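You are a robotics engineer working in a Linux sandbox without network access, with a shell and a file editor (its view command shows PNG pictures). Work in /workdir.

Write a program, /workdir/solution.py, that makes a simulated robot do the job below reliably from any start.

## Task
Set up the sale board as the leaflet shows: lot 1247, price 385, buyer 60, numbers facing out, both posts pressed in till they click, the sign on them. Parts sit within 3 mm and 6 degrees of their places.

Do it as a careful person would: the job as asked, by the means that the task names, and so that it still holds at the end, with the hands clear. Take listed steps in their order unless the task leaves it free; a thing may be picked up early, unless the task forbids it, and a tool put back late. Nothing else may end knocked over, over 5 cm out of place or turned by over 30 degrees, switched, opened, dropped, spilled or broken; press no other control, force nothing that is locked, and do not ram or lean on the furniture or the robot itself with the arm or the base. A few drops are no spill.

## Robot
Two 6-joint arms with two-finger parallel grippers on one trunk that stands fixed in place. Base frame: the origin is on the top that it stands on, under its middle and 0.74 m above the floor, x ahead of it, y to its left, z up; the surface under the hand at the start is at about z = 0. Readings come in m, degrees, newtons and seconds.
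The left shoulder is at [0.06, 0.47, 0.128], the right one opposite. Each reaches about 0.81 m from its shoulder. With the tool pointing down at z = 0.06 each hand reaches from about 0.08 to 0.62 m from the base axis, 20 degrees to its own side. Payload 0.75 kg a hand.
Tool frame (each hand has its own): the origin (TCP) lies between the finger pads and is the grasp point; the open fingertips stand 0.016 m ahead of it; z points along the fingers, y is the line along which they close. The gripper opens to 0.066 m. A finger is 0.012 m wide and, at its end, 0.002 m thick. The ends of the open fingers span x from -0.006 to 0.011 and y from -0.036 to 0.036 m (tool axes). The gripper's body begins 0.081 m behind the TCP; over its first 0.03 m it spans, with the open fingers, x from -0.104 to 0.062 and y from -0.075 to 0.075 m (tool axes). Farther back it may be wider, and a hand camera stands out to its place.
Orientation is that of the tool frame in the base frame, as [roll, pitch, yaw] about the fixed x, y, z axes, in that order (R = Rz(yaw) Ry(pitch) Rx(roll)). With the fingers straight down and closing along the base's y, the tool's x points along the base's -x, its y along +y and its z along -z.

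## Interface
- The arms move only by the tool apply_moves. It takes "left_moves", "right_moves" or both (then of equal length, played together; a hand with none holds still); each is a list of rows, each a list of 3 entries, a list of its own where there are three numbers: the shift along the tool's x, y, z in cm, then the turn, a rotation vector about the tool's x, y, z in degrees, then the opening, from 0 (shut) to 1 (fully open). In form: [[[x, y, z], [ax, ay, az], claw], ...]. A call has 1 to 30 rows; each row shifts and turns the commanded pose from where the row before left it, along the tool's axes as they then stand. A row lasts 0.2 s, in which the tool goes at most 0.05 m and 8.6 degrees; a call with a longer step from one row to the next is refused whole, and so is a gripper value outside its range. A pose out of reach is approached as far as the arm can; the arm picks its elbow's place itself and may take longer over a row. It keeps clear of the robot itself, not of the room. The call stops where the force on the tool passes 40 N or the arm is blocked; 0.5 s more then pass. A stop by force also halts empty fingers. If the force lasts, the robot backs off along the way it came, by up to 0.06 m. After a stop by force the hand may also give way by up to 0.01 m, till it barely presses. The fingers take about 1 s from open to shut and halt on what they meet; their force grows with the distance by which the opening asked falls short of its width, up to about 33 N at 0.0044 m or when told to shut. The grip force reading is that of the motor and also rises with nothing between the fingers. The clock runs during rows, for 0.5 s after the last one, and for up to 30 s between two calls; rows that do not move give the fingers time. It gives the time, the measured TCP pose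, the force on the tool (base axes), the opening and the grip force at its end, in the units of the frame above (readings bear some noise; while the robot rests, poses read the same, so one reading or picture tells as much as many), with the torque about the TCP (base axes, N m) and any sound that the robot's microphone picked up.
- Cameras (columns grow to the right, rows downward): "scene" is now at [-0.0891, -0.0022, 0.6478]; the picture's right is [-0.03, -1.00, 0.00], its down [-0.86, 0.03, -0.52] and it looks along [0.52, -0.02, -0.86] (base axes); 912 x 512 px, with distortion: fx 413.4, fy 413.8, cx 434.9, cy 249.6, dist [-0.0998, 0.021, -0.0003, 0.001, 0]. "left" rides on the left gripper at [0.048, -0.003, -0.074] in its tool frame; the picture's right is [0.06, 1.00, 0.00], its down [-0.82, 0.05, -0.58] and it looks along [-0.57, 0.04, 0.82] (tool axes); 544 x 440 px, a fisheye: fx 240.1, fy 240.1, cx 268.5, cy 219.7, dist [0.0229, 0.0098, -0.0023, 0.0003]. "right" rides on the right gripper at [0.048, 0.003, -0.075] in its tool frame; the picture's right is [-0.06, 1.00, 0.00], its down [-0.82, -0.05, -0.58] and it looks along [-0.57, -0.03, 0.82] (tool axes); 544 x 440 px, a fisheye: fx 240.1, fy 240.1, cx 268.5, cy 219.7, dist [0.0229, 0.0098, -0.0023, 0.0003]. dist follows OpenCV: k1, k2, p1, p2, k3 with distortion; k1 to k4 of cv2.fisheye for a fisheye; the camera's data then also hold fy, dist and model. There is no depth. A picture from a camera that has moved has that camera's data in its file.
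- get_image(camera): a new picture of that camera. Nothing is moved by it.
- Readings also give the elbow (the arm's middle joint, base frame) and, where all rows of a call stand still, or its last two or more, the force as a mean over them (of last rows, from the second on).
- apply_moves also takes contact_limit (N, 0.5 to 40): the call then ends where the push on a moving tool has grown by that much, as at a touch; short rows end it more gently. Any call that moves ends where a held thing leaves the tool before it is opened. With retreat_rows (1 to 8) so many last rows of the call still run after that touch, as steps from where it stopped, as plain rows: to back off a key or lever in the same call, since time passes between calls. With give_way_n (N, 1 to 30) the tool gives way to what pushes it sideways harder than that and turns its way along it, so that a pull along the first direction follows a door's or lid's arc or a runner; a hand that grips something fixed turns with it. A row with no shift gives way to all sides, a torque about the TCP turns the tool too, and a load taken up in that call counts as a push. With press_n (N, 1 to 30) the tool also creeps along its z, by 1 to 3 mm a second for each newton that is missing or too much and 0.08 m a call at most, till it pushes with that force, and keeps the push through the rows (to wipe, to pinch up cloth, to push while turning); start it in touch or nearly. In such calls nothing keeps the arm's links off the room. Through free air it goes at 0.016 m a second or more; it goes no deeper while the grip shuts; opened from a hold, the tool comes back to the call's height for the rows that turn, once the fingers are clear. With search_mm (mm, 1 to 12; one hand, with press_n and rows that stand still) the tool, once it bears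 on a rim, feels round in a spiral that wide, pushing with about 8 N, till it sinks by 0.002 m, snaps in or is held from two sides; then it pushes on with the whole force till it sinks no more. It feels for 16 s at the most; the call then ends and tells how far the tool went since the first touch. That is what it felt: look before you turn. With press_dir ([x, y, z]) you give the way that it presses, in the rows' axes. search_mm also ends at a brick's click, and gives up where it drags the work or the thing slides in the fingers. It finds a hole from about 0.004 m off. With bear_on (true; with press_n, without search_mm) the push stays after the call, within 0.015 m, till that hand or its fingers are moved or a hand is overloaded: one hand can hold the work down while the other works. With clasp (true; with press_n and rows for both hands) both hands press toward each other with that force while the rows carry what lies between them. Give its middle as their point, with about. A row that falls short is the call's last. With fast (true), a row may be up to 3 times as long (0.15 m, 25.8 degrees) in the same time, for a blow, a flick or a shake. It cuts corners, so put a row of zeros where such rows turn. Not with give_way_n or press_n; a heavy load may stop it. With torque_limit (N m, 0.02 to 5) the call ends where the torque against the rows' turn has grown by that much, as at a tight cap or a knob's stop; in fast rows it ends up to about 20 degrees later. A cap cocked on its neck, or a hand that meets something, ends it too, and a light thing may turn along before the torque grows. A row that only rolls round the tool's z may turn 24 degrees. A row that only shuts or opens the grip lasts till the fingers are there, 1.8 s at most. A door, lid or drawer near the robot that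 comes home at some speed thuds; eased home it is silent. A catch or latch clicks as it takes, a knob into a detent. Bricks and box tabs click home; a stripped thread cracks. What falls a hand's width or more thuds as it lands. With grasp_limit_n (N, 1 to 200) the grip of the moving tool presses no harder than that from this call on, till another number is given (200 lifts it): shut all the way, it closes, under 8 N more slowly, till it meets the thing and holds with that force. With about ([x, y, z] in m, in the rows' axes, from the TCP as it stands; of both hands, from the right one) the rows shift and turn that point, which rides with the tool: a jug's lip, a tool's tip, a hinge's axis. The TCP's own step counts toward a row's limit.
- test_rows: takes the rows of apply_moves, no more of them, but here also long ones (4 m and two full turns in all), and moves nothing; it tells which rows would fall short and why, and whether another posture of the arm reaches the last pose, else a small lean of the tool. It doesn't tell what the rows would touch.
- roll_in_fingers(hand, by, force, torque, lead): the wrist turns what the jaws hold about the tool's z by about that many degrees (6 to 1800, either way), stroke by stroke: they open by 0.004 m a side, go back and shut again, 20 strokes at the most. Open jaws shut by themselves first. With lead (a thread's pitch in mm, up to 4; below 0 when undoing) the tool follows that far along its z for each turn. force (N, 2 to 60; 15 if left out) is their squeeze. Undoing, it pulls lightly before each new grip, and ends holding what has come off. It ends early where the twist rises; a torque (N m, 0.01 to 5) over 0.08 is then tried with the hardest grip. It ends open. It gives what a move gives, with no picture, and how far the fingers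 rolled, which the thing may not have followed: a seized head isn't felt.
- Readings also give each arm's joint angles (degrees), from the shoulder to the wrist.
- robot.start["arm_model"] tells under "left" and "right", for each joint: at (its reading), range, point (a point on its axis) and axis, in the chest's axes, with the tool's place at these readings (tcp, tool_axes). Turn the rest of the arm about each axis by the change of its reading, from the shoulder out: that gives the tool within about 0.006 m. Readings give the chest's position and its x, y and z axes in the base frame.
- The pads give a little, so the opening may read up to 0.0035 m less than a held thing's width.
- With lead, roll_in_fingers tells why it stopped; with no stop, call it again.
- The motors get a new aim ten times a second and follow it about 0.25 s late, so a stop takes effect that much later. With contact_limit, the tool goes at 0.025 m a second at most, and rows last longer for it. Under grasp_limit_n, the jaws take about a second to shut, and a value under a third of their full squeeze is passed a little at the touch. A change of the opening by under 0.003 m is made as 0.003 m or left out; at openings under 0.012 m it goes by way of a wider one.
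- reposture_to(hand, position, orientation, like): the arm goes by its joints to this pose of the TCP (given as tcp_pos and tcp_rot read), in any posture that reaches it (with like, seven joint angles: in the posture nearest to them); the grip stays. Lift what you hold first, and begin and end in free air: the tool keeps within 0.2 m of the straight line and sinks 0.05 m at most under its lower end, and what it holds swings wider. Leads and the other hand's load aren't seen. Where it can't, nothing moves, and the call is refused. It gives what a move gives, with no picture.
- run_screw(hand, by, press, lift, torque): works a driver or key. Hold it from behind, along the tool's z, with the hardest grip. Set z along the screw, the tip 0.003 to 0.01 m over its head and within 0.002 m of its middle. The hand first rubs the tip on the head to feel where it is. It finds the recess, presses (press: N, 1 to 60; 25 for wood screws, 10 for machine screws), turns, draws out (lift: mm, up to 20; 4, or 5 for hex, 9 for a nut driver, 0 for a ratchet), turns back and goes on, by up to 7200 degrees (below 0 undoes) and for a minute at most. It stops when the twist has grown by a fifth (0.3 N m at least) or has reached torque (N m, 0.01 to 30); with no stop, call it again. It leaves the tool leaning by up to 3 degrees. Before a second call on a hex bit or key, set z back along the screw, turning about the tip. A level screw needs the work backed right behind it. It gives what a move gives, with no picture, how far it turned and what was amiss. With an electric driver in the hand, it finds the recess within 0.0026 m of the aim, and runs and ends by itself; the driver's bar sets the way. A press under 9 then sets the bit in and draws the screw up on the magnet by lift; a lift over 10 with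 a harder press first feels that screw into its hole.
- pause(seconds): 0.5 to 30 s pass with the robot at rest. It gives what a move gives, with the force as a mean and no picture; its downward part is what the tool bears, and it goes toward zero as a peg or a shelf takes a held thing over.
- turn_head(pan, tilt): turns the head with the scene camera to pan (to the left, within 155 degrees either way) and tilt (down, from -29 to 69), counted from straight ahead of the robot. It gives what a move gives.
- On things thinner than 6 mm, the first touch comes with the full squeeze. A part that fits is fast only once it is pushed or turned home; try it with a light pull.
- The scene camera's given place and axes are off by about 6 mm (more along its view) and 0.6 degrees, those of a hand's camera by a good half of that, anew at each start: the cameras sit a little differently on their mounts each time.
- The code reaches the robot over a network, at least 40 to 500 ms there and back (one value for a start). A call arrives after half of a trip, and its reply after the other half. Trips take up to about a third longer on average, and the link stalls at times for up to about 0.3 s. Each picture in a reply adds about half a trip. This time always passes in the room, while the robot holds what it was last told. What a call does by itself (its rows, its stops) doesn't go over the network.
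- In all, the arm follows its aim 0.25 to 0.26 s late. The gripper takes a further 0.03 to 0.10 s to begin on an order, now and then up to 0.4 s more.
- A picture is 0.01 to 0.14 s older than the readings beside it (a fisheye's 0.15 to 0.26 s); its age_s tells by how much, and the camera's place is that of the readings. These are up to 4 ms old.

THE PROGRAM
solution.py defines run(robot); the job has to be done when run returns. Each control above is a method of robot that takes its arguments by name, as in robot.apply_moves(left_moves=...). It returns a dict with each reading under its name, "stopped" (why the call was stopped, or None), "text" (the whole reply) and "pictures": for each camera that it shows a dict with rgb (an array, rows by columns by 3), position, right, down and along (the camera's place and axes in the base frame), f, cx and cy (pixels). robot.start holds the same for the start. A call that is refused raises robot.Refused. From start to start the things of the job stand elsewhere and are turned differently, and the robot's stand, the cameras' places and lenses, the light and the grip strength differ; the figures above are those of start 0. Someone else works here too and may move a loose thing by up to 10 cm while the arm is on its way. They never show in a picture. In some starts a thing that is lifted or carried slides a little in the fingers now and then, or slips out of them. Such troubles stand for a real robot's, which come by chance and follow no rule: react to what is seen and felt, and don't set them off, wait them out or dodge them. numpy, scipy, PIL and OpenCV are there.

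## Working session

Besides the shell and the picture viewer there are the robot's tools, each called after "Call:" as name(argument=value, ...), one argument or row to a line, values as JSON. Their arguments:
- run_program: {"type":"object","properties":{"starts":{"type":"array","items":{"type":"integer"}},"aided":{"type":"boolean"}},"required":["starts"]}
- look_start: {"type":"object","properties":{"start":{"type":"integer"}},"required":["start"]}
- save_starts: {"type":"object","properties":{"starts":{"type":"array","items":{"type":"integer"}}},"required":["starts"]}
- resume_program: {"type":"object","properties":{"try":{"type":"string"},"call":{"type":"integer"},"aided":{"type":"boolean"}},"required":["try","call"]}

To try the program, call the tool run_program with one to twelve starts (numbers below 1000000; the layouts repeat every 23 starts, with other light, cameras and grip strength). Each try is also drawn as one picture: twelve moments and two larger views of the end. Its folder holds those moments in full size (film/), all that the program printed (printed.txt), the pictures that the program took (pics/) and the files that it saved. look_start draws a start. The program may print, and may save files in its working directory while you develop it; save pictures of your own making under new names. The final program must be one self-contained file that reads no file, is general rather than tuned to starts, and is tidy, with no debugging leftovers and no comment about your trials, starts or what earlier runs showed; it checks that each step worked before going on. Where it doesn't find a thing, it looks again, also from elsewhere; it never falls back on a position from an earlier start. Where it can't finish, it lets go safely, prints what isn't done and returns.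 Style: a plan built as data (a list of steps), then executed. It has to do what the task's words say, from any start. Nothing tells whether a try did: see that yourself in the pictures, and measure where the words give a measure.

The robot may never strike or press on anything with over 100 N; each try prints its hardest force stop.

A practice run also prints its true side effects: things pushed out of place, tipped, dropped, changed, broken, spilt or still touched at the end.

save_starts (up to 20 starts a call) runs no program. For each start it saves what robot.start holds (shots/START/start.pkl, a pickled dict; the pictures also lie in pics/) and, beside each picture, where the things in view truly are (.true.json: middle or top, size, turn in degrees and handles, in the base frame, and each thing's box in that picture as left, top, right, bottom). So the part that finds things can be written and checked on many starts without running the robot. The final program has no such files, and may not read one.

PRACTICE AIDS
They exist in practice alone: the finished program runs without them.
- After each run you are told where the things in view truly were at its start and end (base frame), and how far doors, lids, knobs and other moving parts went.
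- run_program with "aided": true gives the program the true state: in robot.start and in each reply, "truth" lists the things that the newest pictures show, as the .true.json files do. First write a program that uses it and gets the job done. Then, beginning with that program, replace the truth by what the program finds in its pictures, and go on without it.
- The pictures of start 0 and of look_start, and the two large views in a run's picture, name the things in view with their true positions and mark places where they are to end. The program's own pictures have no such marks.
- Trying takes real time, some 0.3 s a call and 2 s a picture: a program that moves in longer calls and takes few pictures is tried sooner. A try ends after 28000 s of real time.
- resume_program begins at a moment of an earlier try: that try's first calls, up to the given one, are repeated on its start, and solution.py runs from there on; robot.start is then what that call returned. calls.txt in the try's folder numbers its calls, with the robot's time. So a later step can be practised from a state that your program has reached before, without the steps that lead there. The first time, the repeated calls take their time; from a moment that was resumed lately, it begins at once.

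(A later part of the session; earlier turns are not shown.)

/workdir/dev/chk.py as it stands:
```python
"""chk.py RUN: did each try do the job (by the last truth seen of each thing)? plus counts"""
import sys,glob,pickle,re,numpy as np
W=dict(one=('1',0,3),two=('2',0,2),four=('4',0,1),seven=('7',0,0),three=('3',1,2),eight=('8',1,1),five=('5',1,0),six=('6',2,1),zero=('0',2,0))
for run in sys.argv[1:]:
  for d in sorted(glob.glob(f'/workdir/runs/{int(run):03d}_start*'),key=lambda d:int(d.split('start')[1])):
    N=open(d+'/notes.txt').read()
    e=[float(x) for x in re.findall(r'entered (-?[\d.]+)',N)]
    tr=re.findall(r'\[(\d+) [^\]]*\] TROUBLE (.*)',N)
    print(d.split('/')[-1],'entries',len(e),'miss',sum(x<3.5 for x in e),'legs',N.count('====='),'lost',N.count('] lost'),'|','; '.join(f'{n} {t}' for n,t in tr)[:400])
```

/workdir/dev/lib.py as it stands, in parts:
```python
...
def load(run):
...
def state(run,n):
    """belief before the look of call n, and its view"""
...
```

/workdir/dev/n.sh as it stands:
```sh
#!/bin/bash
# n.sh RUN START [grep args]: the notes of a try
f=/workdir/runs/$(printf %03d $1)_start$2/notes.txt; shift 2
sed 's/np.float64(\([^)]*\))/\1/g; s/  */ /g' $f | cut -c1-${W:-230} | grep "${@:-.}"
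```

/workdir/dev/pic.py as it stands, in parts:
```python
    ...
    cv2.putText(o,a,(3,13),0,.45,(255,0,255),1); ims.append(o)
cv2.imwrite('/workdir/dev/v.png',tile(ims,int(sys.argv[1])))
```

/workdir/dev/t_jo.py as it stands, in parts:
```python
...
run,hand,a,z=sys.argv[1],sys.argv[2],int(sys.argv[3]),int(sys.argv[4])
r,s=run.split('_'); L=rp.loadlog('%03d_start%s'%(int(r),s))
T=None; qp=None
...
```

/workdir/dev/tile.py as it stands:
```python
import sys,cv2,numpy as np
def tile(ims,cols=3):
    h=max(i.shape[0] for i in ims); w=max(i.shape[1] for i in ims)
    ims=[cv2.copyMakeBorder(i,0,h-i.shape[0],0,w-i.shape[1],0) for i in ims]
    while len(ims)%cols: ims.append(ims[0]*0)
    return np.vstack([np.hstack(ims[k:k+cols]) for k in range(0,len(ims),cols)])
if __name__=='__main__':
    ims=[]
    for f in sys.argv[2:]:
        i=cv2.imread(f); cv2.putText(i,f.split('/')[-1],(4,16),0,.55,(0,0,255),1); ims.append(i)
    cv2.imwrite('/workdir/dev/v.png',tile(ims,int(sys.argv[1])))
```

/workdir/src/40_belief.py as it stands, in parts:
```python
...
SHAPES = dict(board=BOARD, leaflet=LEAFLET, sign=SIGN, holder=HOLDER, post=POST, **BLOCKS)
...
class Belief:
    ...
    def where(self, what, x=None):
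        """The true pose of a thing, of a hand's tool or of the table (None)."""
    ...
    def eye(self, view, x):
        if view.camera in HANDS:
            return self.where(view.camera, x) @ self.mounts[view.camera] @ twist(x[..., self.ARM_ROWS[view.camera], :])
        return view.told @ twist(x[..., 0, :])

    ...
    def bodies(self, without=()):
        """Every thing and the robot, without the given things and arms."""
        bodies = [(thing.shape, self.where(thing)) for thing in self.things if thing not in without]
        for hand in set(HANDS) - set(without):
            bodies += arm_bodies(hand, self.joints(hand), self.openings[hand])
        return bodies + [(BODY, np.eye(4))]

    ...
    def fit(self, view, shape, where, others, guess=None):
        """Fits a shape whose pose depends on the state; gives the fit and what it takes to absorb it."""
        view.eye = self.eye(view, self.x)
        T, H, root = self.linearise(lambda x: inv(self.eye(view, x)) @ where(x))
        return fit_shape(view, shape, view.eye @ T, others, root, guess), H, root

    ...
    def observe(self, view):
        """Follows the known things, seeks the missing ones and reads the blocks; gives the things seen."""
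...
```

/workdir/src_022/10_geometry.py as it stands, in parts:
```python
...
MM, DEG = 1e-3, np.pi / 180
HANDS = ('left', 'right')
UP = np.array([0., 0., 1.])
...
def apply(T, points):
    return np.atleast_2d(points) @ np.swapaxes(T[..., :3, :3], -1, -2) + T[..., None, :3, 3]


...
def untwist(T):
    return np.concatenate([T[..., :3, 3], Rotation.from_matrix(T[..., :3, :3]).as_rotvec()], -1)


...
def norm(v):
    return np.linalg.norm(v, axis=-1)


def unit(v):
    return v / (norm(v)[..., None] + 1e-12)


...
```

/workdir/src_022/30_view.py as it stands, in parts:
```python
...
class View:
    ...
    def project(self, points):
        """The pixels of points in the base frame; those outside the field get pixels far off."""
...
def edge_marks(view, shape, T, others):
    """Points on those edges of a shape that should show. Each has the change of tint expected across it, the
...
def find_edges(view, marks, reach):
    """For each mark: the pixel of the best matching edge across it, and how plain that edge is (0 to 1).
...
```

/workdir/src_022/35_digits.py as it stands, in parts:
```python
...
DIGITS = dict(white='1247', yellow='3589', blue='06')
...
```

Call:
run_program(
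  starts=[201,212,211,215,216,217,218,219,220,221],
  aided=true,
)

```text
start 201: the program ran to its end; ended at 832 s after 483 calls; force stops 0; side effects: none; picture: runs/025_start201/film.png
truly, at the start (base frame, m): stepped board middle [0.294, 0.03, 0.066], turned -95.0 degrees; figure three block middle [0.11, 0.025, 0.028], turned 42.0 degrees; figure one block middle [0.318, 0.461, 0.028], turned 121.0 degrees; figure zero block middle [0.41, 0.243, 0.028], turned -54.0 degrees; figure seven block middle [0.194, 0.324, 0.028], turned 59.0 degrees; figure five block middle [0.121, 0.19, 0.028], turned 121.0 degrees; figure four block middle [0.398, -0.213, 0.028], turned 77.0 degrees; figure six block middle [0.144, -0.319, 0.028], turned -27.0 degrees; figure eight block middle [0.294, -0.188, 0.028], turned -38.0 degrees; figure two block middle [0.162, -0.264, 0.028], turned 162.0 degrees; red sign middle [0.518, 0.303, 0.025], turned 81.0 degrees; brass post middle [0.278, -0.281, 0.052], turned -122.0 degrees; brass post middle [0.248, -0.329, 0.052], turned -122.0 degrees; post holder middle [0.263, -0.305, 0.012], turned -122.0 degrees; leaflet middle [0.57, -0.326, 0.133], turned -91.0 degrees; figure nine block middle [0.255, 0.323, 0.028], turned -87.0 degrees
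truly, at the end (base frame, m): stepped board middle [0.294, 0.03, 0.066], turned -95.0 degrees; figure three block middle [0.267, 0.008, 0.074], turned -95.0 degrees; figure one block middle [0.327, 0.051, 0.112], turned -95.0 degrees; figure zero block middle [0.204, -0.084, 0.036], turned -95.0 degrees; figure seven block middle [0.315, -0.093, 0.112], turned -95.0 degrees; figure five block middle [0.26, -0.088, 0.074], turned -94.0 degrees; figure four block middle [0.319, -0.046, 0.112], turned -94.0 degrees; figure six block middle [0.207, -0.037, 0.036], turned -95.0 degrees; figure eight block middle [0.263, -0.041, 0.074], turned -95.0 degrees; figure two block middle [0.323, 0.003, 0.112], turned -94.0 degrees; red sign middle [0.378, 0.024, 0.173], turned -94.0 degrees; brass post middle [0.387, 0.143, 0.121], turned 175.0 degrees; brass post middle [0.368, -0.096, 0.121], turned 146.0 degrees; figure nine block middle [0.255, 0.323, 0.028], turned -87.0 degrees; post holder middle [0.263, -0.305, 0.012], turned -122.0 degrees; dome nut middle [0.085, 0.685, 0.011], turned -56.0 degrees
At the 3 of the price: the yellow block does not show where it should.
At the 3 of the price: the yellow block does not show where it should.
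The sale board is set up.
calls 484 pictures 153 t 831.9 cpu 94

start 212: the program ran to its end; ended at 802 s after 438 calls; force stops 0; side effects: none; picture: runs/025_start212/film.png
truly, at the start (base frame, m): stepped board middle [0.442, 0.035, 0.066], turned -168.0 degrees; figure three block middle [0.092, 0.04, 0.028], turned 59.0 degrees; figure one block middle [0.171, 0.062, 0.028], turned -102.0 degrees; figure zero block middle [0.165, 0.229, 0.028], turned -152.0 degrees; figure seven block middle [0.227, 0.488, 0.028], turned 167.0 degrees; figure five block middle [0.194, 0.392, 0.028], turned 152.0 degrees; figure four block middle [0.297, -0.183, 0.028], turned 88.0 degrees; figure six block middle [0.198, 0.12, 0.028], turned -30.0 degrees; figure eight block middle [0.145, -0.017, 0.028], turned -107.0 degrees; figure two block middle [0.233, -0.085, 0.028], turned 88.0 degrees; red sign middle [0.44, 0.306, 0.025], turned 58.0 degrees; brass post middle [0.198, -0.287, 0.052], turned -128.0 degrees; brass post middle [0.164, -0.332, 0.052], turned -128.0 degrees; post holder middle [0.181, -0.309, 0.012], turned -128.0 degrees; leaflet middle [0.543, -0.332, 0.133], turned -87.0 degrees; figure nine block middle [0.255, 0.323, 0.028], turned -87.0 degrees
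truly, at the end (base frame, m): stepped board middle [0.444, 0.034, 0.066], turned -168.0 degrees; figure three block middle [0.414, 0.052, 0.074], turned -168.0 degrees; figure one block middle [0.473, 0.007, 0.112], turned -168.0 degrees; figure zero block middle [0.309, 0.087, 0.036], turned -168.0 degrees; figure seven block middle [0.333, -0.023, 0.112], turned -167.0 degrees; figure five block middle [0.32, 0.032, 0.074], turned -168.0 degrees; figure four block middle [0.379, -0.013, 0.112], turned -168.0 degrees; figure six block middle [0.355, 0.097, 0.036], turned -168.0 degrees; figure eight block middle [0.368, 0.042, 0.074], turned -168.0 degrees; figure two block middle [0.426, -0.003, 0.112], turned -168.0 degrees; red sign middle [0.462, -0.049, 0.173], turned -168.0 degrees; brass post middle [0.579, -0.023, 0.121], turned 106.0 degrees; brass post middle [0.344, -0.073, 0.121], turned 87.0 degrees; figure nine block middle [0.255, 0.323, 0.028], turned -87.0 degrees; post holder middle [0.181, -0.309, 0.012], turned -128.0 degrees; leaflet middle [0.543, -0.332, 0.133], turned -87.0 degrees
The sale board is set up.
calls 439 pictures 138 t 801.4 cpu 101

start 211: the program ran to its end; ended at 1644 s after 919 calls; force stops 0; side effects: none; picture: runs/025_start211/film.png
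truly, at the start (base frame, m): stepped board middle [0.537, -0.017, 0.066], turned 0.0 degrees; figure three block middle [0.153, 0.048, 0.028], turned -105.0 degrees; figure one block middle [0.289, 0.166, 0.028], turned -73.0 degrees; figure zero block middle [0.273, 0.438, 0.028], turned 102.0 degrees; figure seven block middle [0.267, 0.008, 0.028], turned 81.0 degrees; figure five block middle [0.309, 0.079, 0.028], turned -9.0 degrees; figure four block middle [0.45, -0.22, 0.028], turned -96.0 degrees; figure six block middle [0.366, -0.438, 0.028], turned 174.0 degrees; figure eight block middle [0.273, -0.165, 0.028], turned -2.0 degrees; figure two block middle [0.23, -0.228, 0.028], turned 102.0 degrees; red sign middle [0.545, 0.266, 0.025], turned -103.0 degrees; brass post middle [0.364, -0.227, 0.052], turned -88.0 degrees; brass post middle [0.365, -0.283, 0.052], turned -88.0 degrees; figure nine block middle [0.305, 0.273, 0.028], turned -87.0 degrees; post holder middle [0.365, -0.255, 0.012], turned -88.0 degrees
truly, at the end (base frame, m): stepped board middle [0.294, -0.063, 0.066], turned 21.0 degrees; figure three block middle [0.326, -0.077, 0.074], turned 22.0 degrees; figure one block middle [0.262, -0.041, 0.112], turned 21.0 degrees; figure zero block middle [0.436, -0.096, 0.036], turned 21.0 degrees; figure seven block middle [0.395, 0.01, 0.112], turned 21.0 degrees; figure five block middle [0.416, -0.044, 0.074], turned 21.0 degrees; figure four block middle [0.35, -0.007, 0.112], turned 21.0 degrees; figure six block middle [0.391, -0.113, 0.036], turned 21.0 degrees; figure eight block middle [0.37, -0.06, 0.074], turned 21.0 degrees; figure two block middle [0.306, -0.024, 0.112], turned 21.0 degrees; red sign middle [0.264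, 0.015, 0.173], turned 21.0 degrees; brass post middle [0.152, -0.028, 0.121], turned -133.0 degrees; brass post middle [0.377, 0.058, 0.121], turned -171.0 degrees; figure nine block middle [0.305, 0.273, 0.028], turned -87.0 degrees; dome nut middle [0.135, 0.635, 0.011], turned -56.0 degrees; middle cheek middle [0.265, 0.709, 0.014], turned -90.0 degrees
At the 1 of the lot: the white block does not find its seat.
At the 4 of the lot: the white block does not find its seat.
At the 8 of the price: the yellow block does not find its seat.
The sale board is set up.
calls 920 pictures 292 t 1643.4 cpu 166

start 215: the program ran to its end; ended at 770 s after 454 calls; force stops 0; side effects: none; picture: runs/025_start215/film.png
truly, at the start (base frame, m): stepped board middle [0.263, 0.064, 0.066], turned -90.0 degrees; figure three block middle [0.122, -0.017, 0.028], turned 130.0 degrees; figure one block middle [0.1, 0.191, 0.028], turned 37.0 degrees; figure zero block middle [0.327, 0.314, 0.028], turned -174.0 degrees; figure seven block middle [0.203, 0.351, 0.028], turned 179.0 degrees; figure five block middle [0.31, 0.259, 0.028], turned 53.0 degrees; figure four block middle [0.251, -0.147, 0.028], turned 113.0 degrees; figure six block middle [0.342, -0.135, 0.028], turned -143.0 degrees; figure eight block middle [0.129, -0.27, 0.028], turned 144.0 degrees; figure two block middle [0.197, -0.13, 0.028], turned 15.0 degrees; red sign middle [0.447, 0.404, 0.025], turned -4.0 degrees; brass post middle [0.206, -0.308, 0.052], turned -90.0 degrees; brass post middle [0.206, -0.364, 0.052], turned -90.0 degrees; figure nine block middle [0.255, 0.323, 0.028], turned -87.0 degrees; leaflet middle [0.556, -0.297, 0.133], turned -92.0 degrees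; post holder middle [0.206, -0.336, 0.012], turned -90.0 degrees
truly, at the end (base frame, m): stepped board middle [0.263, 0.064, 0.066], turned -90.0 degrees; figure three block middle [0.238, 0.039, 0.074], turned -90.0 degrees; figure one block middle [0.294, 0.088, 0.112], turned -90.0 degrees; figure zero block middle [0.182, -0.056, 0.036], turned -90.0 degrees; figure seven block middle [0.295, -0.056, 0.112], turned -90.0 degrees; figure five block middle [0.238, -0.056, 0.074], turned -90.0 degrees; figure four block middle [0.295, -0.01, 0.112], turned -90.0 degrees; figure six block middle [0.184, -0.01, 0.036], turned -90.0 degrees; figure eight block middle [0.239, -0.01, 0.074], turned -90.0 degrees; figure two block middle [0.294, 0.038, 0.112], turned -90.0 degrees; red sign middle [0.346, 0.065, 0.173], turned 90.0 degrees; brass post middle [0.347, 0.184, 0.121], turned 45.0 degrees; brass post middle [0.347, -0.056, 0.121], turned 0.0 degrees; figure nine block middle [0.255, 0.323, 0.028], turned -87.0 degrees; post holder middle [0.206, -0.336, 0.012], turned -90.0 degrees; dome nut middle [0.085, 0.685, 0.011], turned -56.0 degrees
The sale board is set up.
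calls 455 pictures 141 t 770.4 cpu 91

start 216: the program ran to its end; ended at 1061 s after 555 calls; force stops 0; side effects: none; picture: runs/025_start216/film.png
truly, at the start (base frame, m): stepped board middle [0.447, 0.007, 0.066], turned -2.0 degrees; figure three block middle [0.219, 0.081, 0.028], turned -72.0 degrees; figure one block middle [0.124, 0.133, 0.028], turned -3.0 degrees; figure zero block middle [0.139, 0.252, 0.028], turned -30.0 degrees; figure seven block middle [0.132, 0.047, 0.028], turned -170.0 degrees; figure five block middle [0.191, 0.333, 0.028], turned 90.0 degrees; figure four block middle [0.329, -0.148, 0.028], turned 138.0 degrees; figure six block middle [0.409, -0.374, 0.028], turned 159.0 degrees; figure eight block middle [0.012, -0.254, 0.028], turned -106.0 degrees; figure two block middle [0.1, -0.018, 0.028], turned -47.0 degrees; red sign middle [0.436, 0.282, 0.025], turned -117.0 degrees; brass post middle [0.369, -0.215, 0.052], turned -111.0 degrees; brass post middle [0.349, -0.268, 0.052], turned -111.0 degrees; post holder middle [0.359, -0.242, 0.012], turned -111.0 degrees; figure nine block middle [0.305, 0.273, 0.028], turned -87.0 degrees; leaflet middle [0.606, -0.35, 0.133], turned -91.0 degrees
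truly, at the end (base frame, m): stepped board middle [0.276, 0.057, 0.066], turned -7.0 degrees; figure three block middle [0.297, 0.03, 0.074], turned -7.0 degrees; figure one block middle [0.257, 0.091, 0.112], turned -7.0 degrees; figure zero block middle [0.386, -0.037, 0.036], turned -7.0 degrees; figure seven block middle [0.399, 0.074, 0.112], turned -7.0 degrees; figure five block middle [0.393, 0.019, 0.074], turned -6.0 degrees; figure four block middle [0.351, 0.08, 0.112], turned -7.0 degrees; figure six block middle [0.338, -0.031, 0.036], turned -7.0 degrees; figure eight block middle [0.345, 0.024, 0.074], turned -7.0 degrees; figure two block middle [0.304, 0.085, 0.112], turned -7.0 degrees; red sign middle [0.286, 0.14, 0.173], turned 173.0 degrees; brass post middle [0.167, 0.154, 0.121], turned 38.0 degrees; brass post middle [0.405, 0.126, 0.121], turned 172.0 degrees; figure nine block middle [0.305, 0.273, 0.028], turned -87.0 degrees; dome nut middle [0.135, 0.635, 0.011], turned -56.0 degrees; middle cheek middle [0.265, 0.708, 0.014], turned -90.0 degrees
At the left post: the post does not show where it should.
The sale board is set up.
calls 556 pictures 177 t 1061.1 cpu 125

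start 217: the program ran to its end; ended at 850 s after 488 calls; force stops 0; side effects: none; picture: runs/025_start217/film.png
truly, at the start (base frame, m): stepped board middle [0.315, -0.014, 0.066], turned 35.0 degrees; figure three block middle [0.213, 0.288, 0.028], turned -56.0 degrees; figure one block middle [0.389, 0.463, 0.028], turned -51.0 degrees; figure zero block middle [0.397, 0.27, 0.028], turned -22.0 degrees; figure seven block middle [0.258, 0.503, 0.028], turned -108.0 degrees; figure five block middle [0.137, 0.208, 0.028], turned 112.0 degrees; figure four block middle [0.131, -0.226, 0.028], turned 105.0 degrees; figure six block middle [0.217, -0.308, 0.028], turned -75.0 degrees; figure eight block middle [0.243, -0.238, 0.028], turned -114.0 degrees; figure two block middle [0.39, -0.23, 0.028], turned -168.0 degrees; red sign middle [0.507, 0.312, 0.025], turned 68.0 degrees; brass post middle [0.4, -0.297, 0.052], turned -51.0 degrees; brass post middle [0.436, -0.341, 0.052], turned -51.0 degrees; post holder middle [0.418, -0.319, 0.012], turned -51.0 degrees; figure nine block middle [0.305, 0.323, 0.028], turned -87.0 degrees; leaflet middle [0.619, -0.347, 0.133], turned -90.0 degrees
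truly, at the end (base frame, m): stepped board middle [0.315, -0.014, 0.066], turned 35.0 degrees; figure three block middle [0.35, -0.019, 0.074], turned 36.0 degrees; figure one block middle [0.277, -0.002, 0.112], turned 35.0 degrees; figure zero block middle [0.46, -0.01, 0.036], turned 35.0 degrees; figure seven block middle [0.395, 0.081, 0.112], turned 36.0 degrees; figure five block middle [0.428, 0.035, 0.074], turned 35.0 degrees; figure four block middle [0.356, 0.054, 0.112], turned 35.0 degrees; figure six block middle [0.421, -0.037, 0.036], turned 35.0 degrees; figure eight block middle [0.388, 0.008, 0.074], turned 35.0 degrees; figure two block middle [0.317, 0.026, 0.112], turned 35.0 degrees; red sign middle [0.266, 0.055, 0.173], turned -145.0 degrees; brass post middle [0.169, -0.015, 0.121], turned -160.0 degrees; brass post middle [0.365, 0.124, 0.121], turned -103.0 degrees; figure nine block middle [0.305, 0.323, 0.028], turned -87.0 degrees; post holder middle [0.417, -0.32, 0.012], turned -52.0 degrees; dome nut middle [0.135, 0.685, 0.011], turned -56.0 degrees
The sale board is set up.
calls 489 pictures 150 t 849.6 cpu 95

start 218: the program ran to its end; ended at 745 s after 458 calls; force stops 0; side effects: none; picture: runs/025_start218/film.png
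truly, at the start (base frame, m): stepped board middle [0.318, -0.069, 0.066], turned 87.0 degrees; figure three block middle [0.155, -0.16, 0.028], turned -170.0 degrees; figure one block middle [0.525, 0.153, 0.028], turned 8.0 degrees; figure zero block middle [0.136, 0.202, 0.028], turned 100.0 degrees; figure seven block middle [0.129, -0.065, 0.028], turned -63.0 degrees; figure five block middle [0.151, 0.051, 0.028], turned -50.0 degrees; figure four block middle [0.389, -0.297, 0.028], turned 169.0 degrees; figure six block middle [0.287, -0.402, 0.028], turned -158.0 degrees; figure eight block middle [0.205, -0.416, 0.028], turned 98.0 degrees; figure two block middle [0.316, -0.301, 0.028], turned -106.0 degrees; red sign middle [0.31, 0.287, 0.025], turned -91.0 degrees; brass post middle [0.234, -0.273, 0.052], turned -77.0 degrees; brass post middle [0.246, -0.328, 0.052], turned -77.0 degrees; outer cheek middle [0.312, 0.653, 0.015], turned -90.0 degrees; plate rest middle [0.265, 0.655, 0.006], turned -90.0 degrees; middle cheek middle [0.215, 0.658, 0.014], turned -90.0 degrees
truly, at the end (base frame, m): stepped board middle [0.318, -0.069, 0.066], turned 87.0 degrees; figure three block middle [0.343, -0.046, 0.074], turned 87.0 degrees; figure one block middle [0.286, -0.091, 0.112], turned 87.0 degrees; figure zero block middle [0.404, 0.048, 0.036], turned 87.0 degrees; figure seven block middle [0.292, 0.053, 0.112], turned 87.0 degrees; figure five block middle [0.348, 0.051, 0.074], turned 87.0 degrees; figure four block middle [0.29, 0.005, 0.112], turned 87.0 degrees; figure six block middle [0.402, -0.001, 0.036], turned 87.0 degrees; figure eight block middle [0.346, 0.002, 0.074], turned 87.0 degrees; figure two block middle [0.287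, -0.043, 0.112], turned 87.0 degrees; red sign middle [0.234, -0.064, 0.173], turned -93.0 degrees; brass post middle [0.228, -0.185, 0.121], turned -33.0 degrees; brass post middle [0.241, 0.055, 0.121], turned -32.0 degrees; post holder middle [0.238, -0.301, 0.012], turned -79.0 degrees; middle cheek middle [0.215, 0.658, 0.014], turned -90.0 degrees; outer cheek middle [0.312, 0.653, 0.015], turned -90.0 degrees
The sale board is set up.
calls 459 pictures 145 t 744.7 cpu 80

start 219: the program ran to its end; ended at 1191 s after 569 calls; force stops 0; side effects: none; picture: runs/025_start219/film.png
truly, at the start (base frame, m): stepped board middle [0.356, -0.046, 0.066], turned 3.0 degrees; figure three block middle [0.225, 0.24, 0.028], turned -140.0 degrees; figure one block middle [0.366, 0.316, 0.028], turned 74.0 degrees; figure zero block middle [0.302, 0.421, 0.028], turned 7.0 degrees; figure seven block middle [0.035, 0.227, 0.028], turned -10.0 degrees; figure five block middle [0.13, 0.329, 0.028], turned 150.0 degrees; figure four block middle [0.429, -0.382, 0.028], turned -108.0 degrees; figure six block middle [0.099, -0.294, 0.028], turned -106.0 degrees; figure eight block middle [0.232, -0.478, 0.028], turned -34.0 degrees; figure two block middle [0.315, -0.203, 0.028], turned -84.0 degrees; red sign middle [0.491, 0.252, 0.025], turned -60.0 degrees; brass post middle [0.296, -0.338, 0.052], turned -88.0 degrees; brass post middle [0.298, -0.394, 0.052], turned -88.0 degrees; post holder middle [0.297, -0.366, 0.012], turned -88.0 degrees; leaflet middle [0.598, -0.388, 0.133], turned -89.0 degrees; figure nine block middle [0.305, 0.273, 0.028], turned -87.0 degrees
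truly, at the end (base frame, m): stepped board middle [0.356, -0.046, 0.066], turned 3.0 degrees; figure three block middle [0.382, -0.069, 0.074], turned 3.0 degrees; figure one block middle [0.331, -0.014, 0.112], turned 3.0 degrees; figure zero block middle [0.48, -0.12, 0.036], turned 3.0 degrees; figure seven block middle [0.475, -0.008, 0.112], turned 3.0 degrees; figure five block middle [0.478, -0.064, 0.074], turned 3.0 degrees; figure four block middle [0.427, -0.011, 0.112], turned 3.0 degrees; figure six block middle [0.433, -0.122, 0.036], turned 3.0 degrees; figure eight block middle [0.431, -0.067, 0.074], turned 3.0 degrees; figure two block middle [0.379, -0.013, 0.112], turned 3.0 degrees; red sign middle [0.351, 0.039, 0.173], turned 3.0 degrees; brass post middle [0.232, 0.032, 0.121], turned -17.0 degrees; brass post middle [0.472, 0.044, 0.121], turned 138.0 degrees; post holder middle [0.297, -0.366, 0.012], turned -88.0 degrees; figure nine block middle [0.305, 0.273, 0.028], turned -87.0 degrees; dome nut middle [0.135, 0.635, 0.011], turned -56.0 degrees
At the right post: the post does not find its seat.
The sale board is set up.
calls 570 pictures 173 t 1189.7 cpu 123

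start 220: the program ran to its end; ended at 850 s after 406 calls; force stops 0; side effects: none; picture: runs/025_start220/film.png
truly, at the start (base frame, m): stepped board middle [0.299, -0.084, 0.066], turned -88.0 degrees; figure three block middle [0.364, 0.197, 0.028], turned -92.0 degrees; figure one block middle [0.294, 0.325, 0.028], turned -91.0 degrees; figure zero block middle [0.187, 0.304, 0.028], turned 93.0 degrees; figure seven block middle [0.142, 0.178, 0.028], turned -167.0 degrees; figure five block middle [0.305, 0.134, 0.028], turned 95.0 degrees; figure four block middle [0.167, -0.348, 0.028], turned 148.0 degrees; figure six block middle [0.215, -0.288, 0.028], turned 90.0 degrees; figure eight block middle [0.481, -0.187, 0.028], turned 32.0 degrees; figure two block middle [0.127, -0.168, 0.028], turned 140.0 degrees; red sign middle [0.52, 0.198, 0.025], turned -79.0 degrees; brass post middle [0.297, -0.303, 0.052], turned -77.0 degrees; brass post middle [0.31, -0.357, 0.052], turned -77.0 degrees; leaflet middle [0.585, -0.445, 0.133], turned -92.0 degrees; post holder middle [0.304, -0.33, 0.012], turned -77.0 degrees; middle cheek middle [0.265, 0.659, 0.014], turned -90.0 degrees
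truly, at the end (base frame, m): stepped board middle [0.299, -0.084, 0.066], turned -88.0 degrees; figure three block middle [0.275, -0.109, 0.074], turned -88.0 degrees; figure one block middle [0.33, -0.06, 0.112], turned -88.0 degrees; figure zero block middle [0.223, -0.208, 0.036], turned -88.0 degrees; figure seven block middle [0.335, -0.204, 0.112], turned -88.0 degrees; figure five block middle [0.279, -0.206, 0.074], turned -88.0 degrees; figure four block middle [0.333, -0.157, 0.112], turned -88.0 degrees; figure six block middle [0.221, -0.16, 0.036], turned -88.0 degrees; figure eight block middle [0.277, -0.158, 0.074], turned -88.0 degrees; figure two block middle [0.332, -0.109, 0.112], turned -88.0 degrees; red sign middle [0.382, -0.081, 0.173], turned -88.0 degrees; brass post middle [0.379, 0.038, 0.121], turned -107.0 degrees; brass post middle [0.387, -0.201, 0.121], turned -178.0 degrees; post holder middle [0.303, -0.33, 0.012], turned -77.0 degrees; dome nut middle [0.135, 0.585, 0.011], turned -56.0 degrees; middle cheek middle [0.265, 0.659, 0.014], turned -90.0 degrees
The sale board is set up.
calls 407 pictures 129 t 849.6 cpu 77

start 221: the program ran to its end; ended at 965 s after 502 calls; force stops 0; side effects: none; picture: runs/025_start221/film.png
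truly, at the start (base frame, m): stepped board middle [0.409, -0.026, 0.066], turned 157.0 degrees; figure three block middle [0.083, 0.239, 0.028], turned -100.0 degrees; figure one block middle [0.147, 0.068, 0.028], turned -98.0 degrees; figure zero block middle [0.144, 0.126, 0.028], turned 178.0 degrees; figure seven block middle [0.24, 0.3, 0.028], turned 9.0 degrees; figure five block middle [0.144, 0.357, 0.028], turned 177.0 degrees; figure four block middle [0.424, -0.507, 0.028], turned -27.0 degrees; figure six block middle [0.357, -0.285, 0.028], turned 79.0 degrees; figure eight block middle [0.182, -0.178, 0.028], turned 27.0 degrees; figure two block middle [0.391, -0.362, 0.028], turned -71.0 degrees; red sign middle [0.458, 0.31, 0.025], turned -33.0 degrees; brass post middle [0.171, -0.362, 0.052], turned -52.0 degrees; brass post middle [0.206, -0.406, 0.052], turned -52.0 degrees; post holder middle [0.188, -0.384, 0.012], turned -52.0 degrees; figure nine block middle [0.305, 0.273, 0.028], turned -87.0 degrees; outer cheek middle [0.362, 0.703, 0.015], turned -90.0 degrees
truly, at the end (base frame, m): stepped board middle [0.409, -0.026, 0.066], turned 157.0 degrees; figure three block middle [0.394, 0.006, 0.074], turned 158.0 degrees; figure one block middle [0.417, -0.064, 0.112], turned 157.0 degrees; figure zero block middle [0.327, 0.095, 0.036], turned 157.0 degrees; figure seven block middle [0.285, -0.008, 0.112], turned 158.0 degrees; figure five block middle [0.306, 0.043, 0.074], turned 158.0 degrees; figure four block middle [0.328, -0.027, 0.112], turned 157.0 degrees; figure six block middle [0.372, 0.077, 0.036], turned 157.0 degrees; figure eight block middle [0.35, 0.025, 0.074], turned 158.0 degrees; figure two block middle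 [0.373, -0.046, 0.112], turned 157.0 degrees; red sign middle [0.376, -0.103, 0.173], turned -23.0 degrees; brass post middle [0.266, -0.057, 0.121], turned -148.0 degrees; brass post middle [0.487, -0.149, 0.121], turned -127.0 degrees; post holder middle [0.187, -0.385, 0.012], turned -51.0 degrees; figure nine block middle [0.305, 0.273, 0.028], turned -87.0 degrees; dome nut middle [0.135, 0.635, 0.011], turned -56.0 degrees
At the 2 of the lot: the white block does not find its seat.
The sale board is set up.
calls 503 pictures 163 t 964.6 cpu 94
```

```bash
cd /workdir/dev && ls ../runs/025_start211 ../runs/025 2>/dev/null | head -30; python chk.py 25; for s in 211; do W=120 ./n.sh 25 $s -E "entered|touched|=====|TROUBLE|lowered" | awk -F'[][ ]' '$2>=200 && $2<=480' | cut -d']' -f2- | tr '\n' ';' | cut -c1-2500; done
```

```text
../runs/025_start211:
beliefs.pkl.gz
calls.txt
film
film.png
log.pkl
notes.txt
pics
printed.txt
snaps.pkl
solution.py
025_start201 entries 19 miss 7 legs 19 lost 0 | 195 the yellow block does not show where it should; 208 the yellow block does not show where it should
025_start211 entries 36 miss 23 legs 35 lost 3 | 87 the white block does not find its seat; 336 the white block does not find its seat; 555 the yellow block does not find its seat
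025_start212 entries 16 miss 4 legs 17 lost 1 | 
025_start215 entries 14 miss 2 legs 18 lost 0 | 
025_start216 entries 19 miss 7 legs 24 lost 0 | 428 the post does not show where it should
025_start217 entries 18 miss 6 legs 17 lost 0 | 
025_start218 entries 21 miss 9 legs 17 lost 0 | 
025_start219 entries 20 miss 8 legs 21 lost 0 | 481 the post does not find its seat
025_start220 entries 14 miss 2 legs 17 lost 0 | 
025_start221 entries 20 miss 8 legs 21 lost 0 | 104 the white block does not find its seat
 ===== the 2 of the lot; ===== the 2 of the lot; lowered to -0.6 1.5 [ 1. 3. 10.]; ===== the 2 of the lot; touched 3.3 [-0.8 0.1]; entered 7.5 [-0.2 -0. ]; lowered to -0.4 3 [ 5. -6. 13.]; ===== the 4 of the lot; lowered to -0.4 1.5 [ 4. 4. 10.]; ===== the 4 of the lot; entered 1.1 [0.3 0.3]; entered 0.5 [ 0.3 -0.8]; entered 0.5 [0.2 0.7]; entered -1.0 [1.8 0.4]; entered 0.7 [2.8 3.1]; entered 0.6 [-0.3 1.8]; TROUBLE the white block does not find its seat; ===== the 4 of the lot; lowered to 0.9 1.5 [-0. 0. 5.]; ===== the 4 of the lot; entered 1.4 [-0.9 -1.1]; touched 4.2 [0. 0.1]; entered 7.0 [0.1 0.1]; lowered to -0.3 3 [ 3. -3. -1.]; ===== the 7 of the lot; lowered to -0.3 1.5 [1. 1. 8.]; ===== the 7 of the lot; touched 4.9 [-0.2 0.3]; entered 6.8 [-0.3 0.2]; lowered to -0.5 3 [ 5. -6. 13.]; ===== the 3 of the price; entered 1.9 [-0.4 0.4]; entered 1.4 [-1.4 -0.8]; touched 2.5 [-0.9 -0.8]; entered 8.3 [-0. -0.3]; lowered to -0.4 3 [-8. 8. 4.]; ===== the 8 of the price; lowered to -0.7 1.5 [1. 2. 4.]; ===== the 8 of the price;
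```

```bash
cd /workdir/dev && cat > t_bk.py <<'E'
"""per entry: true and believed offset (tool axes) at the touch"""
from lib import *
import re,glob
def things_of(rep):
    tr=rep['truth']; return tr['things'] if isinstance(tr,dict) else tr
R=[]
for f in sorted(glob.glob(f'/workdir/runs/{sys.argv[1]}/notes.txt')):
    d=f[:-10]; S=pickle.load(open(d+'/snaps.pkl','rb')); L=pickle.load(open(d+'/log.pkl','rb')); group=[]; step=None; k0=0
    for l in open(f):
        if '=====' in l:
            k0=0
            if l.split('=====')[1]!=step: group=[]; step=l.split('=====')[1]
        m=re.search(r'home (\d) \[(.*)\] ([\d.]+)',l)
        if m: last=np.array([float(x) for x in m[2].split()])
        m=re.search(r'\[(\d+) .*(entered|touched) (-?[\d.]+) \[(.*)\]',l)
        if m and not (group and group[-1][0]==int(m[1])-1):
            n=int(m[1]); k,cam,x,hands,things=[s for s in S if s[0]<n][-1]
            held=[t for t in things if t[4] in HANDS][0]; H=hands[held[4]]
            c=apply(held[2],SHAPES[held[0]].middle)[0]
            t=min(things_of(L[n][2]),key=lambda t:norm(np.array(t['centre'])-c))
            ey=unit(H[:3,1]*(1,1,0)); ex=np.cross(ey,-UP); ex*=np.sign(ex@H[:3,0])
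            group.append([n,float(m[3]),np.array(t['centre']),np.array([float(x) for x in m[4].split()]+[0]),ex,ey,held[0],t['tilt'],np.arcsin(H[2,0])/DEG,k0,float(m[3]),held[4],t['yaw']]); k0+=1
        elif m: group[-1][10]=float(m[3])
        m=re.search(r'\[(\d+) .*\] put ',l)
        if m and group and group[-1][10]>3.5:
            t=min(things_of(L[int(m[1])][2]),key=lambda t:norm(np.array(t['centre'])-group[-1][2]))
            for n,e,c,o,ex,ey,kind,tilt,lean,k,e2,hand,yaw in group:
                true=(c-t['centre'])/MM
                R.append((d[-12:],n,kind,hand,k,e,e2,true@ex,true@ey,o@ex,o@ey,tilt,lean,(yaw-t['yaw']+180)%360-180))
            group=[]
if len(sys.argv)>2:
    for r in R: print(r[0][-3:],r[1],r[2],r[3][0],'try',r[4],'e',r[5],r[6],'true',np.round(r[7:9],1),'bel',np.round(r[9:11],1),'tilt',r[11],'lean',round(r[12]),'yaw',r[13] if r[2]!='post' else '')
for nm,sel in (('block',lambda r:r[2] in DIGITS),('post',lambda r:r[2]=='post'),('sign',lambda r:r[2]=='sign')):
    A=np.array([r[4:] for r in R if sel(r)],float)
    print(nm,[(int((A[A[:,0]==k,2]>3.5).sum()),int((A[:,0]==k).sum())) for k in range(6)],'first e',np.histogram(A[:,1],np.arange(-1,5.1,.5))[0],'second fails',int(((A[:,1]!=A[:,2])&(A[:,2]<3.5)).sum()))
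E
OMP_NUM_THREADS=1 python t_bk.py '025_start*'; OMP_NUM_THREADS=1 python t_bk.py '025_start211' v | head -34
```

```text
block [(67, 94), (16, 27), (4, 11), (3, 7), (0, 4), (0, 4)] first e [ 2  5  3 12 15  9  9 11  8  9 13 17] second fails 0
post [(13, 23), (6, 9), (2, 3), (0, 1), (0, 1), (0, 1)] first e [1 1 3 2 3 1 2 2 2 0 0 0] second fails 0
sign [(8, 10), (2, 2), (0, 0), (0, 0), (0, 0), (0, 0)] first e [0 0 0 0 1 0 0 1 0 0 1 0] second fails 0
211 40 white l try 0 e -0.5 -0.5 true [ 2. -1.] bel [ 0.6 -1.9] tilt 0 lean 41 yaw 1.0
211 43 white l try 1 e -2.5 -2.5 true [ 1. -0.] bel [ 0.3 -0.7] tilt 0 lean 40 yaw 1.0
211 60 white l try 2 e 0.4 0.4 true [1. 1.] bel [-0.5  0.6] tilt 0 lean 41 yaw 1.0
211 63 white l try 3 e -2.9 -2.9 true [ 1. -1.] bel [ 0.1 -1.4] tilt 0 lean 41 yaw 1.0
211 68 white l try 4 e -1.2 -1.2 true [1. 1.] bel [-0.3  0.3] tilt 0 lean 41 yaw 1.0
211 86 white l try 5 e -0.0 -0.0 true [-1.  3.] bel [-2.2  2.4] tilt 0 lean 41 yaw 1.0
211 121 white l try 0 e -0.3 -0.3 true [-1.  0.] bel [-0.9  0.2] tilt 0 lean -40 yaw 1.0
211 124 white l try 1 e 5.3 9.0 true [0. 1.] bel [0.  0.3] tilt 1 lean -40 yaw 1.0
211 247 white l try 0 e 3.3 7.5 true [0.2 1. ] bel [-0.8  0.1] tilt 1 lean 1 yaw 0.0
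211 285 white l try 0 e 1.1 1.1 true [2.2 0.6] bel [ 0.2 -0.4] tilt 0 lean 10 yaw 0.0
211 291 white l try 1 e 0.5 0.5 true [2.3 1.6] bel [0.4 0.7] tilt 0 lean 10 yaw 0.0
211 303 white l try 2 e 0.5 0.5 true [2.2 0.6] bel [ 0.1 -0.7] tilt 0 lean 10 yaw 0.0
211 306 white l try 3 e -1.0 -1.0 true [4.1 0.2] bel [ 1.7 -0.7] tilt 0 lean 10 yaw 0.0
211 322 white l try 4 e 0.7 0.7 true [ 4.7 -1.9] bel [ 2.1 -3.6] tilt 0 lean 10 yaw 0.0
211 335 white l try 5 e 0.6 0.6 true [ 2.  -0.4] bel [-0.6 -1.7] tilt 0 lean 10 yaw 0.0
211 362 white l try 0 e 1.4 1.4 true [-0.2 -1. ] bel [ 0.7 -1.3] tilt 0 lean -10 yaw 0.0
211 365 white l try 1 e 4.2 7.0 true [-1.   0.2] bel [0.  0.1] tilt 0 lean -10 yaw 0.0
211 414 white l try 0 e 4.9 6.8 true [0. 0.] bel [0.3 0.3] tilt 0 lean -20 yaw 0.0
211 439 yellow l try 0 e 1.9 1.9 true [-0.2 -1. ] bel [ 0.3 -0.5] tilt 1 lean -9 yaw 0.0
211 446 yellow l try 1 e 1.4 1.4 true [-1.4 -1.8] bel [-1.1 -1.2] tilt 0 lean -9 yaw 0.0
211 456 yellow l try 2 e 2.5 8.3 true [-1.2 -0.8] bel [-1.  -0.7] tilt 0 lean -9 yaw 0.0
211 497 yellow l try 0 e 1.0 1.0 true [2.2 0.6] bel [ 0.4 -1. ] tilt 0 lean 10 yaw 0.0
211 510 yellow l try 1 e -0.5 -0.5 true [2.3 1.6] bel [ 0.2 -0.1] tilt 0 lean 10 yaw 0.0
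211 530 yellow l try 2 e -2.1 -2.1 true [ 2.  -0.4] bel [ 0.1 -1.4] tilt 0 lean 10 yaw 0.0
211 538 yellow l try 3 e -2.1 -2.1 true [ 2.  -0.4] bel [ 0.2 -1.9] tilt 0 lean 10 yaw 0.0
211 551 yellow l try 4 e 0.6 0.6 true [2.7 3.5] bel [1.3 2.2] tilt 0 lean 10 yaw 0.0
211 554 yellow l try 5 e 0.5 0.5 true [5.1 0. ] bel [ 3.7 -1.9] tilt 0 lean 10 yaw 0.0
211 590 yellow l try 0 e 2.5 7.9 true [0. 0.] bel [0.4 0.1] tilt 0 lean -10 yaw 0.0
211 669 yellow r try 0 e 4.9 8.0 true [-0.4  0.9] bel [-0.3 -0.8] tilt 1 lean -10 yaw 0.0
211 694 blue r try 0 e 5.0 6.7 true [0. 0.] bel [0.2 0.1] tilt 1 lean 0 yaw 0.0
211 730 blue r try 0 e 2.3 7.9 true [0.6 1.3] bel [-0.6  0.7] tilt 1 lean -21 yaw 0.0
211 761 post r try 0 e 8.0 8.0 true [0. 0.] bel [ 0.7 -0.2] tilt 0 lean -10 yaw 
211 797 post r try 0 e 2.5 2.5 true [0.9 1.1] bel [1.7 0.6] tilt 3 lean -20 yaw 
211 818 post r try 1 e 6.8 6.8 true [-1.  -0.1] bel [-0.4 -0.3] tilt 2 lean -20 yaw 
```

```bash
cd /workdir/dev && W=150 ./n.sh 25 211 . | awk -F'[][ ]' '$2>=266 && $2<=286'; grep -n "get_image" ../runs/025_start211/calls.txt | awk -F: '$1>=266 && $1<=288' | cut -c1-80; sed -n '/^def crop/,/^def tile/p' lib.py
```

```text
[266 t=505.0] lowered to -0.4 1.5 [ 4. 4. 10.]
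[269 t=508.0] put white [-0.54 -0.63 0.01 -0.01 -0.03 0.4 ] (68, 1.0)
[271 t=513.5] ===== the 4 of the lot
[271 t=513.5] plan 0.8 [(0, 'l', 23, 0.2), (1, 'l', 23, 0.6)]
[274 t=523.9] home 0 [ 0.89 0.85 -0.96] 1.48
[274 t=523.9] home 0 [ 6.71 -4.92 -47.24] 16.48
[276 t=526.5] home 1 [0.83 0.13 0.07] 1.16
[277 t=528.7] shut white 17.0 for 18.0
[278 t=530.6] plan 0.7 [(0, 'l', 480, inf), (1, 'l', 480, 0.7)]
[282 t=538.1] home 0 [-1.14 1.77 0.42] 2.6
[282 t=538.1] home 0 [ -1.14 1.77 -19.58] 6.43
[284 t=540.2] home 1 [-0.55 0.36 1.62] 0.84
[285 t=543.6] entered 1.1 [0.3 0.3]
269:269 508.2 s get_image
271:271 513.7 s get_image
274:274 524.1 s get_image
276:276 526.8 s get_image
280:280 534.6 s get_image
282:282 538.4 s get_image
284:284 540.5 s get_image
287:287 545.1 s get_image
def crop(v,b,t,T=None,size=360,label=''):
    T=b.where(t) if T is None else T
    m=edge_marks(v,t.shape,T,b.bodies([t])); px=v.project(apply(T,t.shape.outline)); px=px[v.holds(px,0)]
    if len(px)==0: return np.zeros((size,size,3),np.uint8)
    c=(px.min(0)+px.max(0))/2; r=(px.max(0)-px.min(0)).max()/2+14; k=size/2/r
    M=np.array([[k,0,size/2-k*c[0]],[0,k,size/2-k*c[1]]]); im=cv2.warpAffine(np.clip(v.rgb[:,:,::-1],0,255).astype(np.uint8),M,(size,size),flags=cv2.INTER_CUBIC)
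    if len(m.points):
        f,p=find_edges(v,m,2); good=(p>.15)&(norm(f-m.pixels)<1.3)
        for uv,g in zip(m.pixels,good): cv2.circle(im,tuple(np.round((M@[*uv,1])*16).astype(int)),22,(0,255,0) if g else (0,0,255),-1,cv2.LINE_AA,4)
    cv2.putText(im,label,(3,13),0,.45,(255,0,255),1); return im
```

```bash
cd /workdir/dev && cat > ov2.py <<'E'
"""ov2.py RUN:call:row ... : after the whole observation, the thing's and the board's marks around the thing"""
from lib import *
ims=[]
for a in sys.argv[1:]:
    run,n,row=a.split(':'); r,s=run.split('_'); run='%03d_start%s'%(int(r),s); b,v=state(run,int(n)); t=b.stock[int(row)-9]
    b.observe(v); v.eye=b.eye(v,b.x); size=520
    px=v.project(apply(b.where(t),t.shape.outline)); c=(px.min(0)+px.max(0))/2; rr=(px.max(0)-px.min(0)).max()/2+30; k=size/2/rr
    M=np.array([[k,0,size/2-k*c[0]],[0,k,size/2-k*c[1]]]); im=cv2.warpAffine(np.clip(v.rgb[:,:,::-1],0,255).astype(np.uint8),M,(size,size),flags=cv2.INTER_CUBIC)
    for o in (t,b.board):
        m=edge_marks(v,o.shape,b.where(o),b.bodies([o]))
        if len(m.points):
            f,p=find_edges(v,m,2); good=(p>.15)&(norm(f-m.pixels)<1.3)
            for uv,g in zip(m.pixels,good): cv2.circle(im,tuple(np.round((M@[*uv,1])*16).astype(int)),20,((0,255,0) if o is t else (255,255,0)) if g else (0,0,255),-1,cv2.LINE_AA,4)
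    cv2.putText(im,a,(3,13),0,.45,(255,0,255),1); ims.append(im)
    print(a,'mount',b.x[b.ARM_ROWS.get(v.camera,0)]*np.repeat([1000,1/DEG],3),'fit',t.fit and (t.fit.count,round(t.fit.edges,2)),'board',b.board.fit and (b.board.fit.count,round(b.board.fit.edges,2)), 'in hand',untwist(t.relative)[:3]/MM if t.parent in HANDS else '')
cv2.imwrite('/workdir/dev/v.png',tile(ims,min(3,len(ims))))
E
OMP_NUM_THREADS=1 python ov2.py 25_211:276:17 25_211:280:17 25_211:284:17 2>&1 | tail -4; python - <<'E'
import pickle
S=pickle.load(open('/workdir/runs/025_start211/snaps.pkl','rb'))
print([(t[0],t[1]) for s in S if s[0]==284 for t in s[4] if t[4]=='left'])
E
```

```text
25_211:276:17 mount [ 3.58  0.55  0.94  0.19  0.64 -0.45] fit None board (195, np.float64(1.0)) in hand 
25_211:280:17 mount [ 3.57  0.56  0.94  0.19  0.64 -0.46] fit None board (270, np.float64(0.97)) in hand 
25_211:284:17 mount [ 3.57  0.56  0.95  0.19  0.64 -0.45] fit (29, np.float64(0.89)) board (329, np.float64(0.99)) in hand 
[('white', 18)]
```

```bash
cd /workdir/dev && OMP_NUM_THREADS=1 python ov2.py 25_211:276:18 25_211:280:18 25_211:284:18 2>&1 | tail -4
```

```text
25_211:276:18 mount [ 3.58  0.55  0.94  0.19  0.64 -0.45] fit (99, np.float64(0.94)) board (195, np.float64(1.0)) in hand 
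25_211:280:18 mount [ 3.57  0.56  0.94  0.19  0.64 -0.46] fit (95, np.float64(0.95)) board (270, np.float64(0.97)) in hand [-2.37 -0.21 46.59]
25_211:284:18 mount [ 3.57  0.56  0.95  0.19  0.64 -0.45] fit (88, np.float64(0.87)) board (329, np.float64(0.99)) in hand [-2.56 -0.19 46.93]
```

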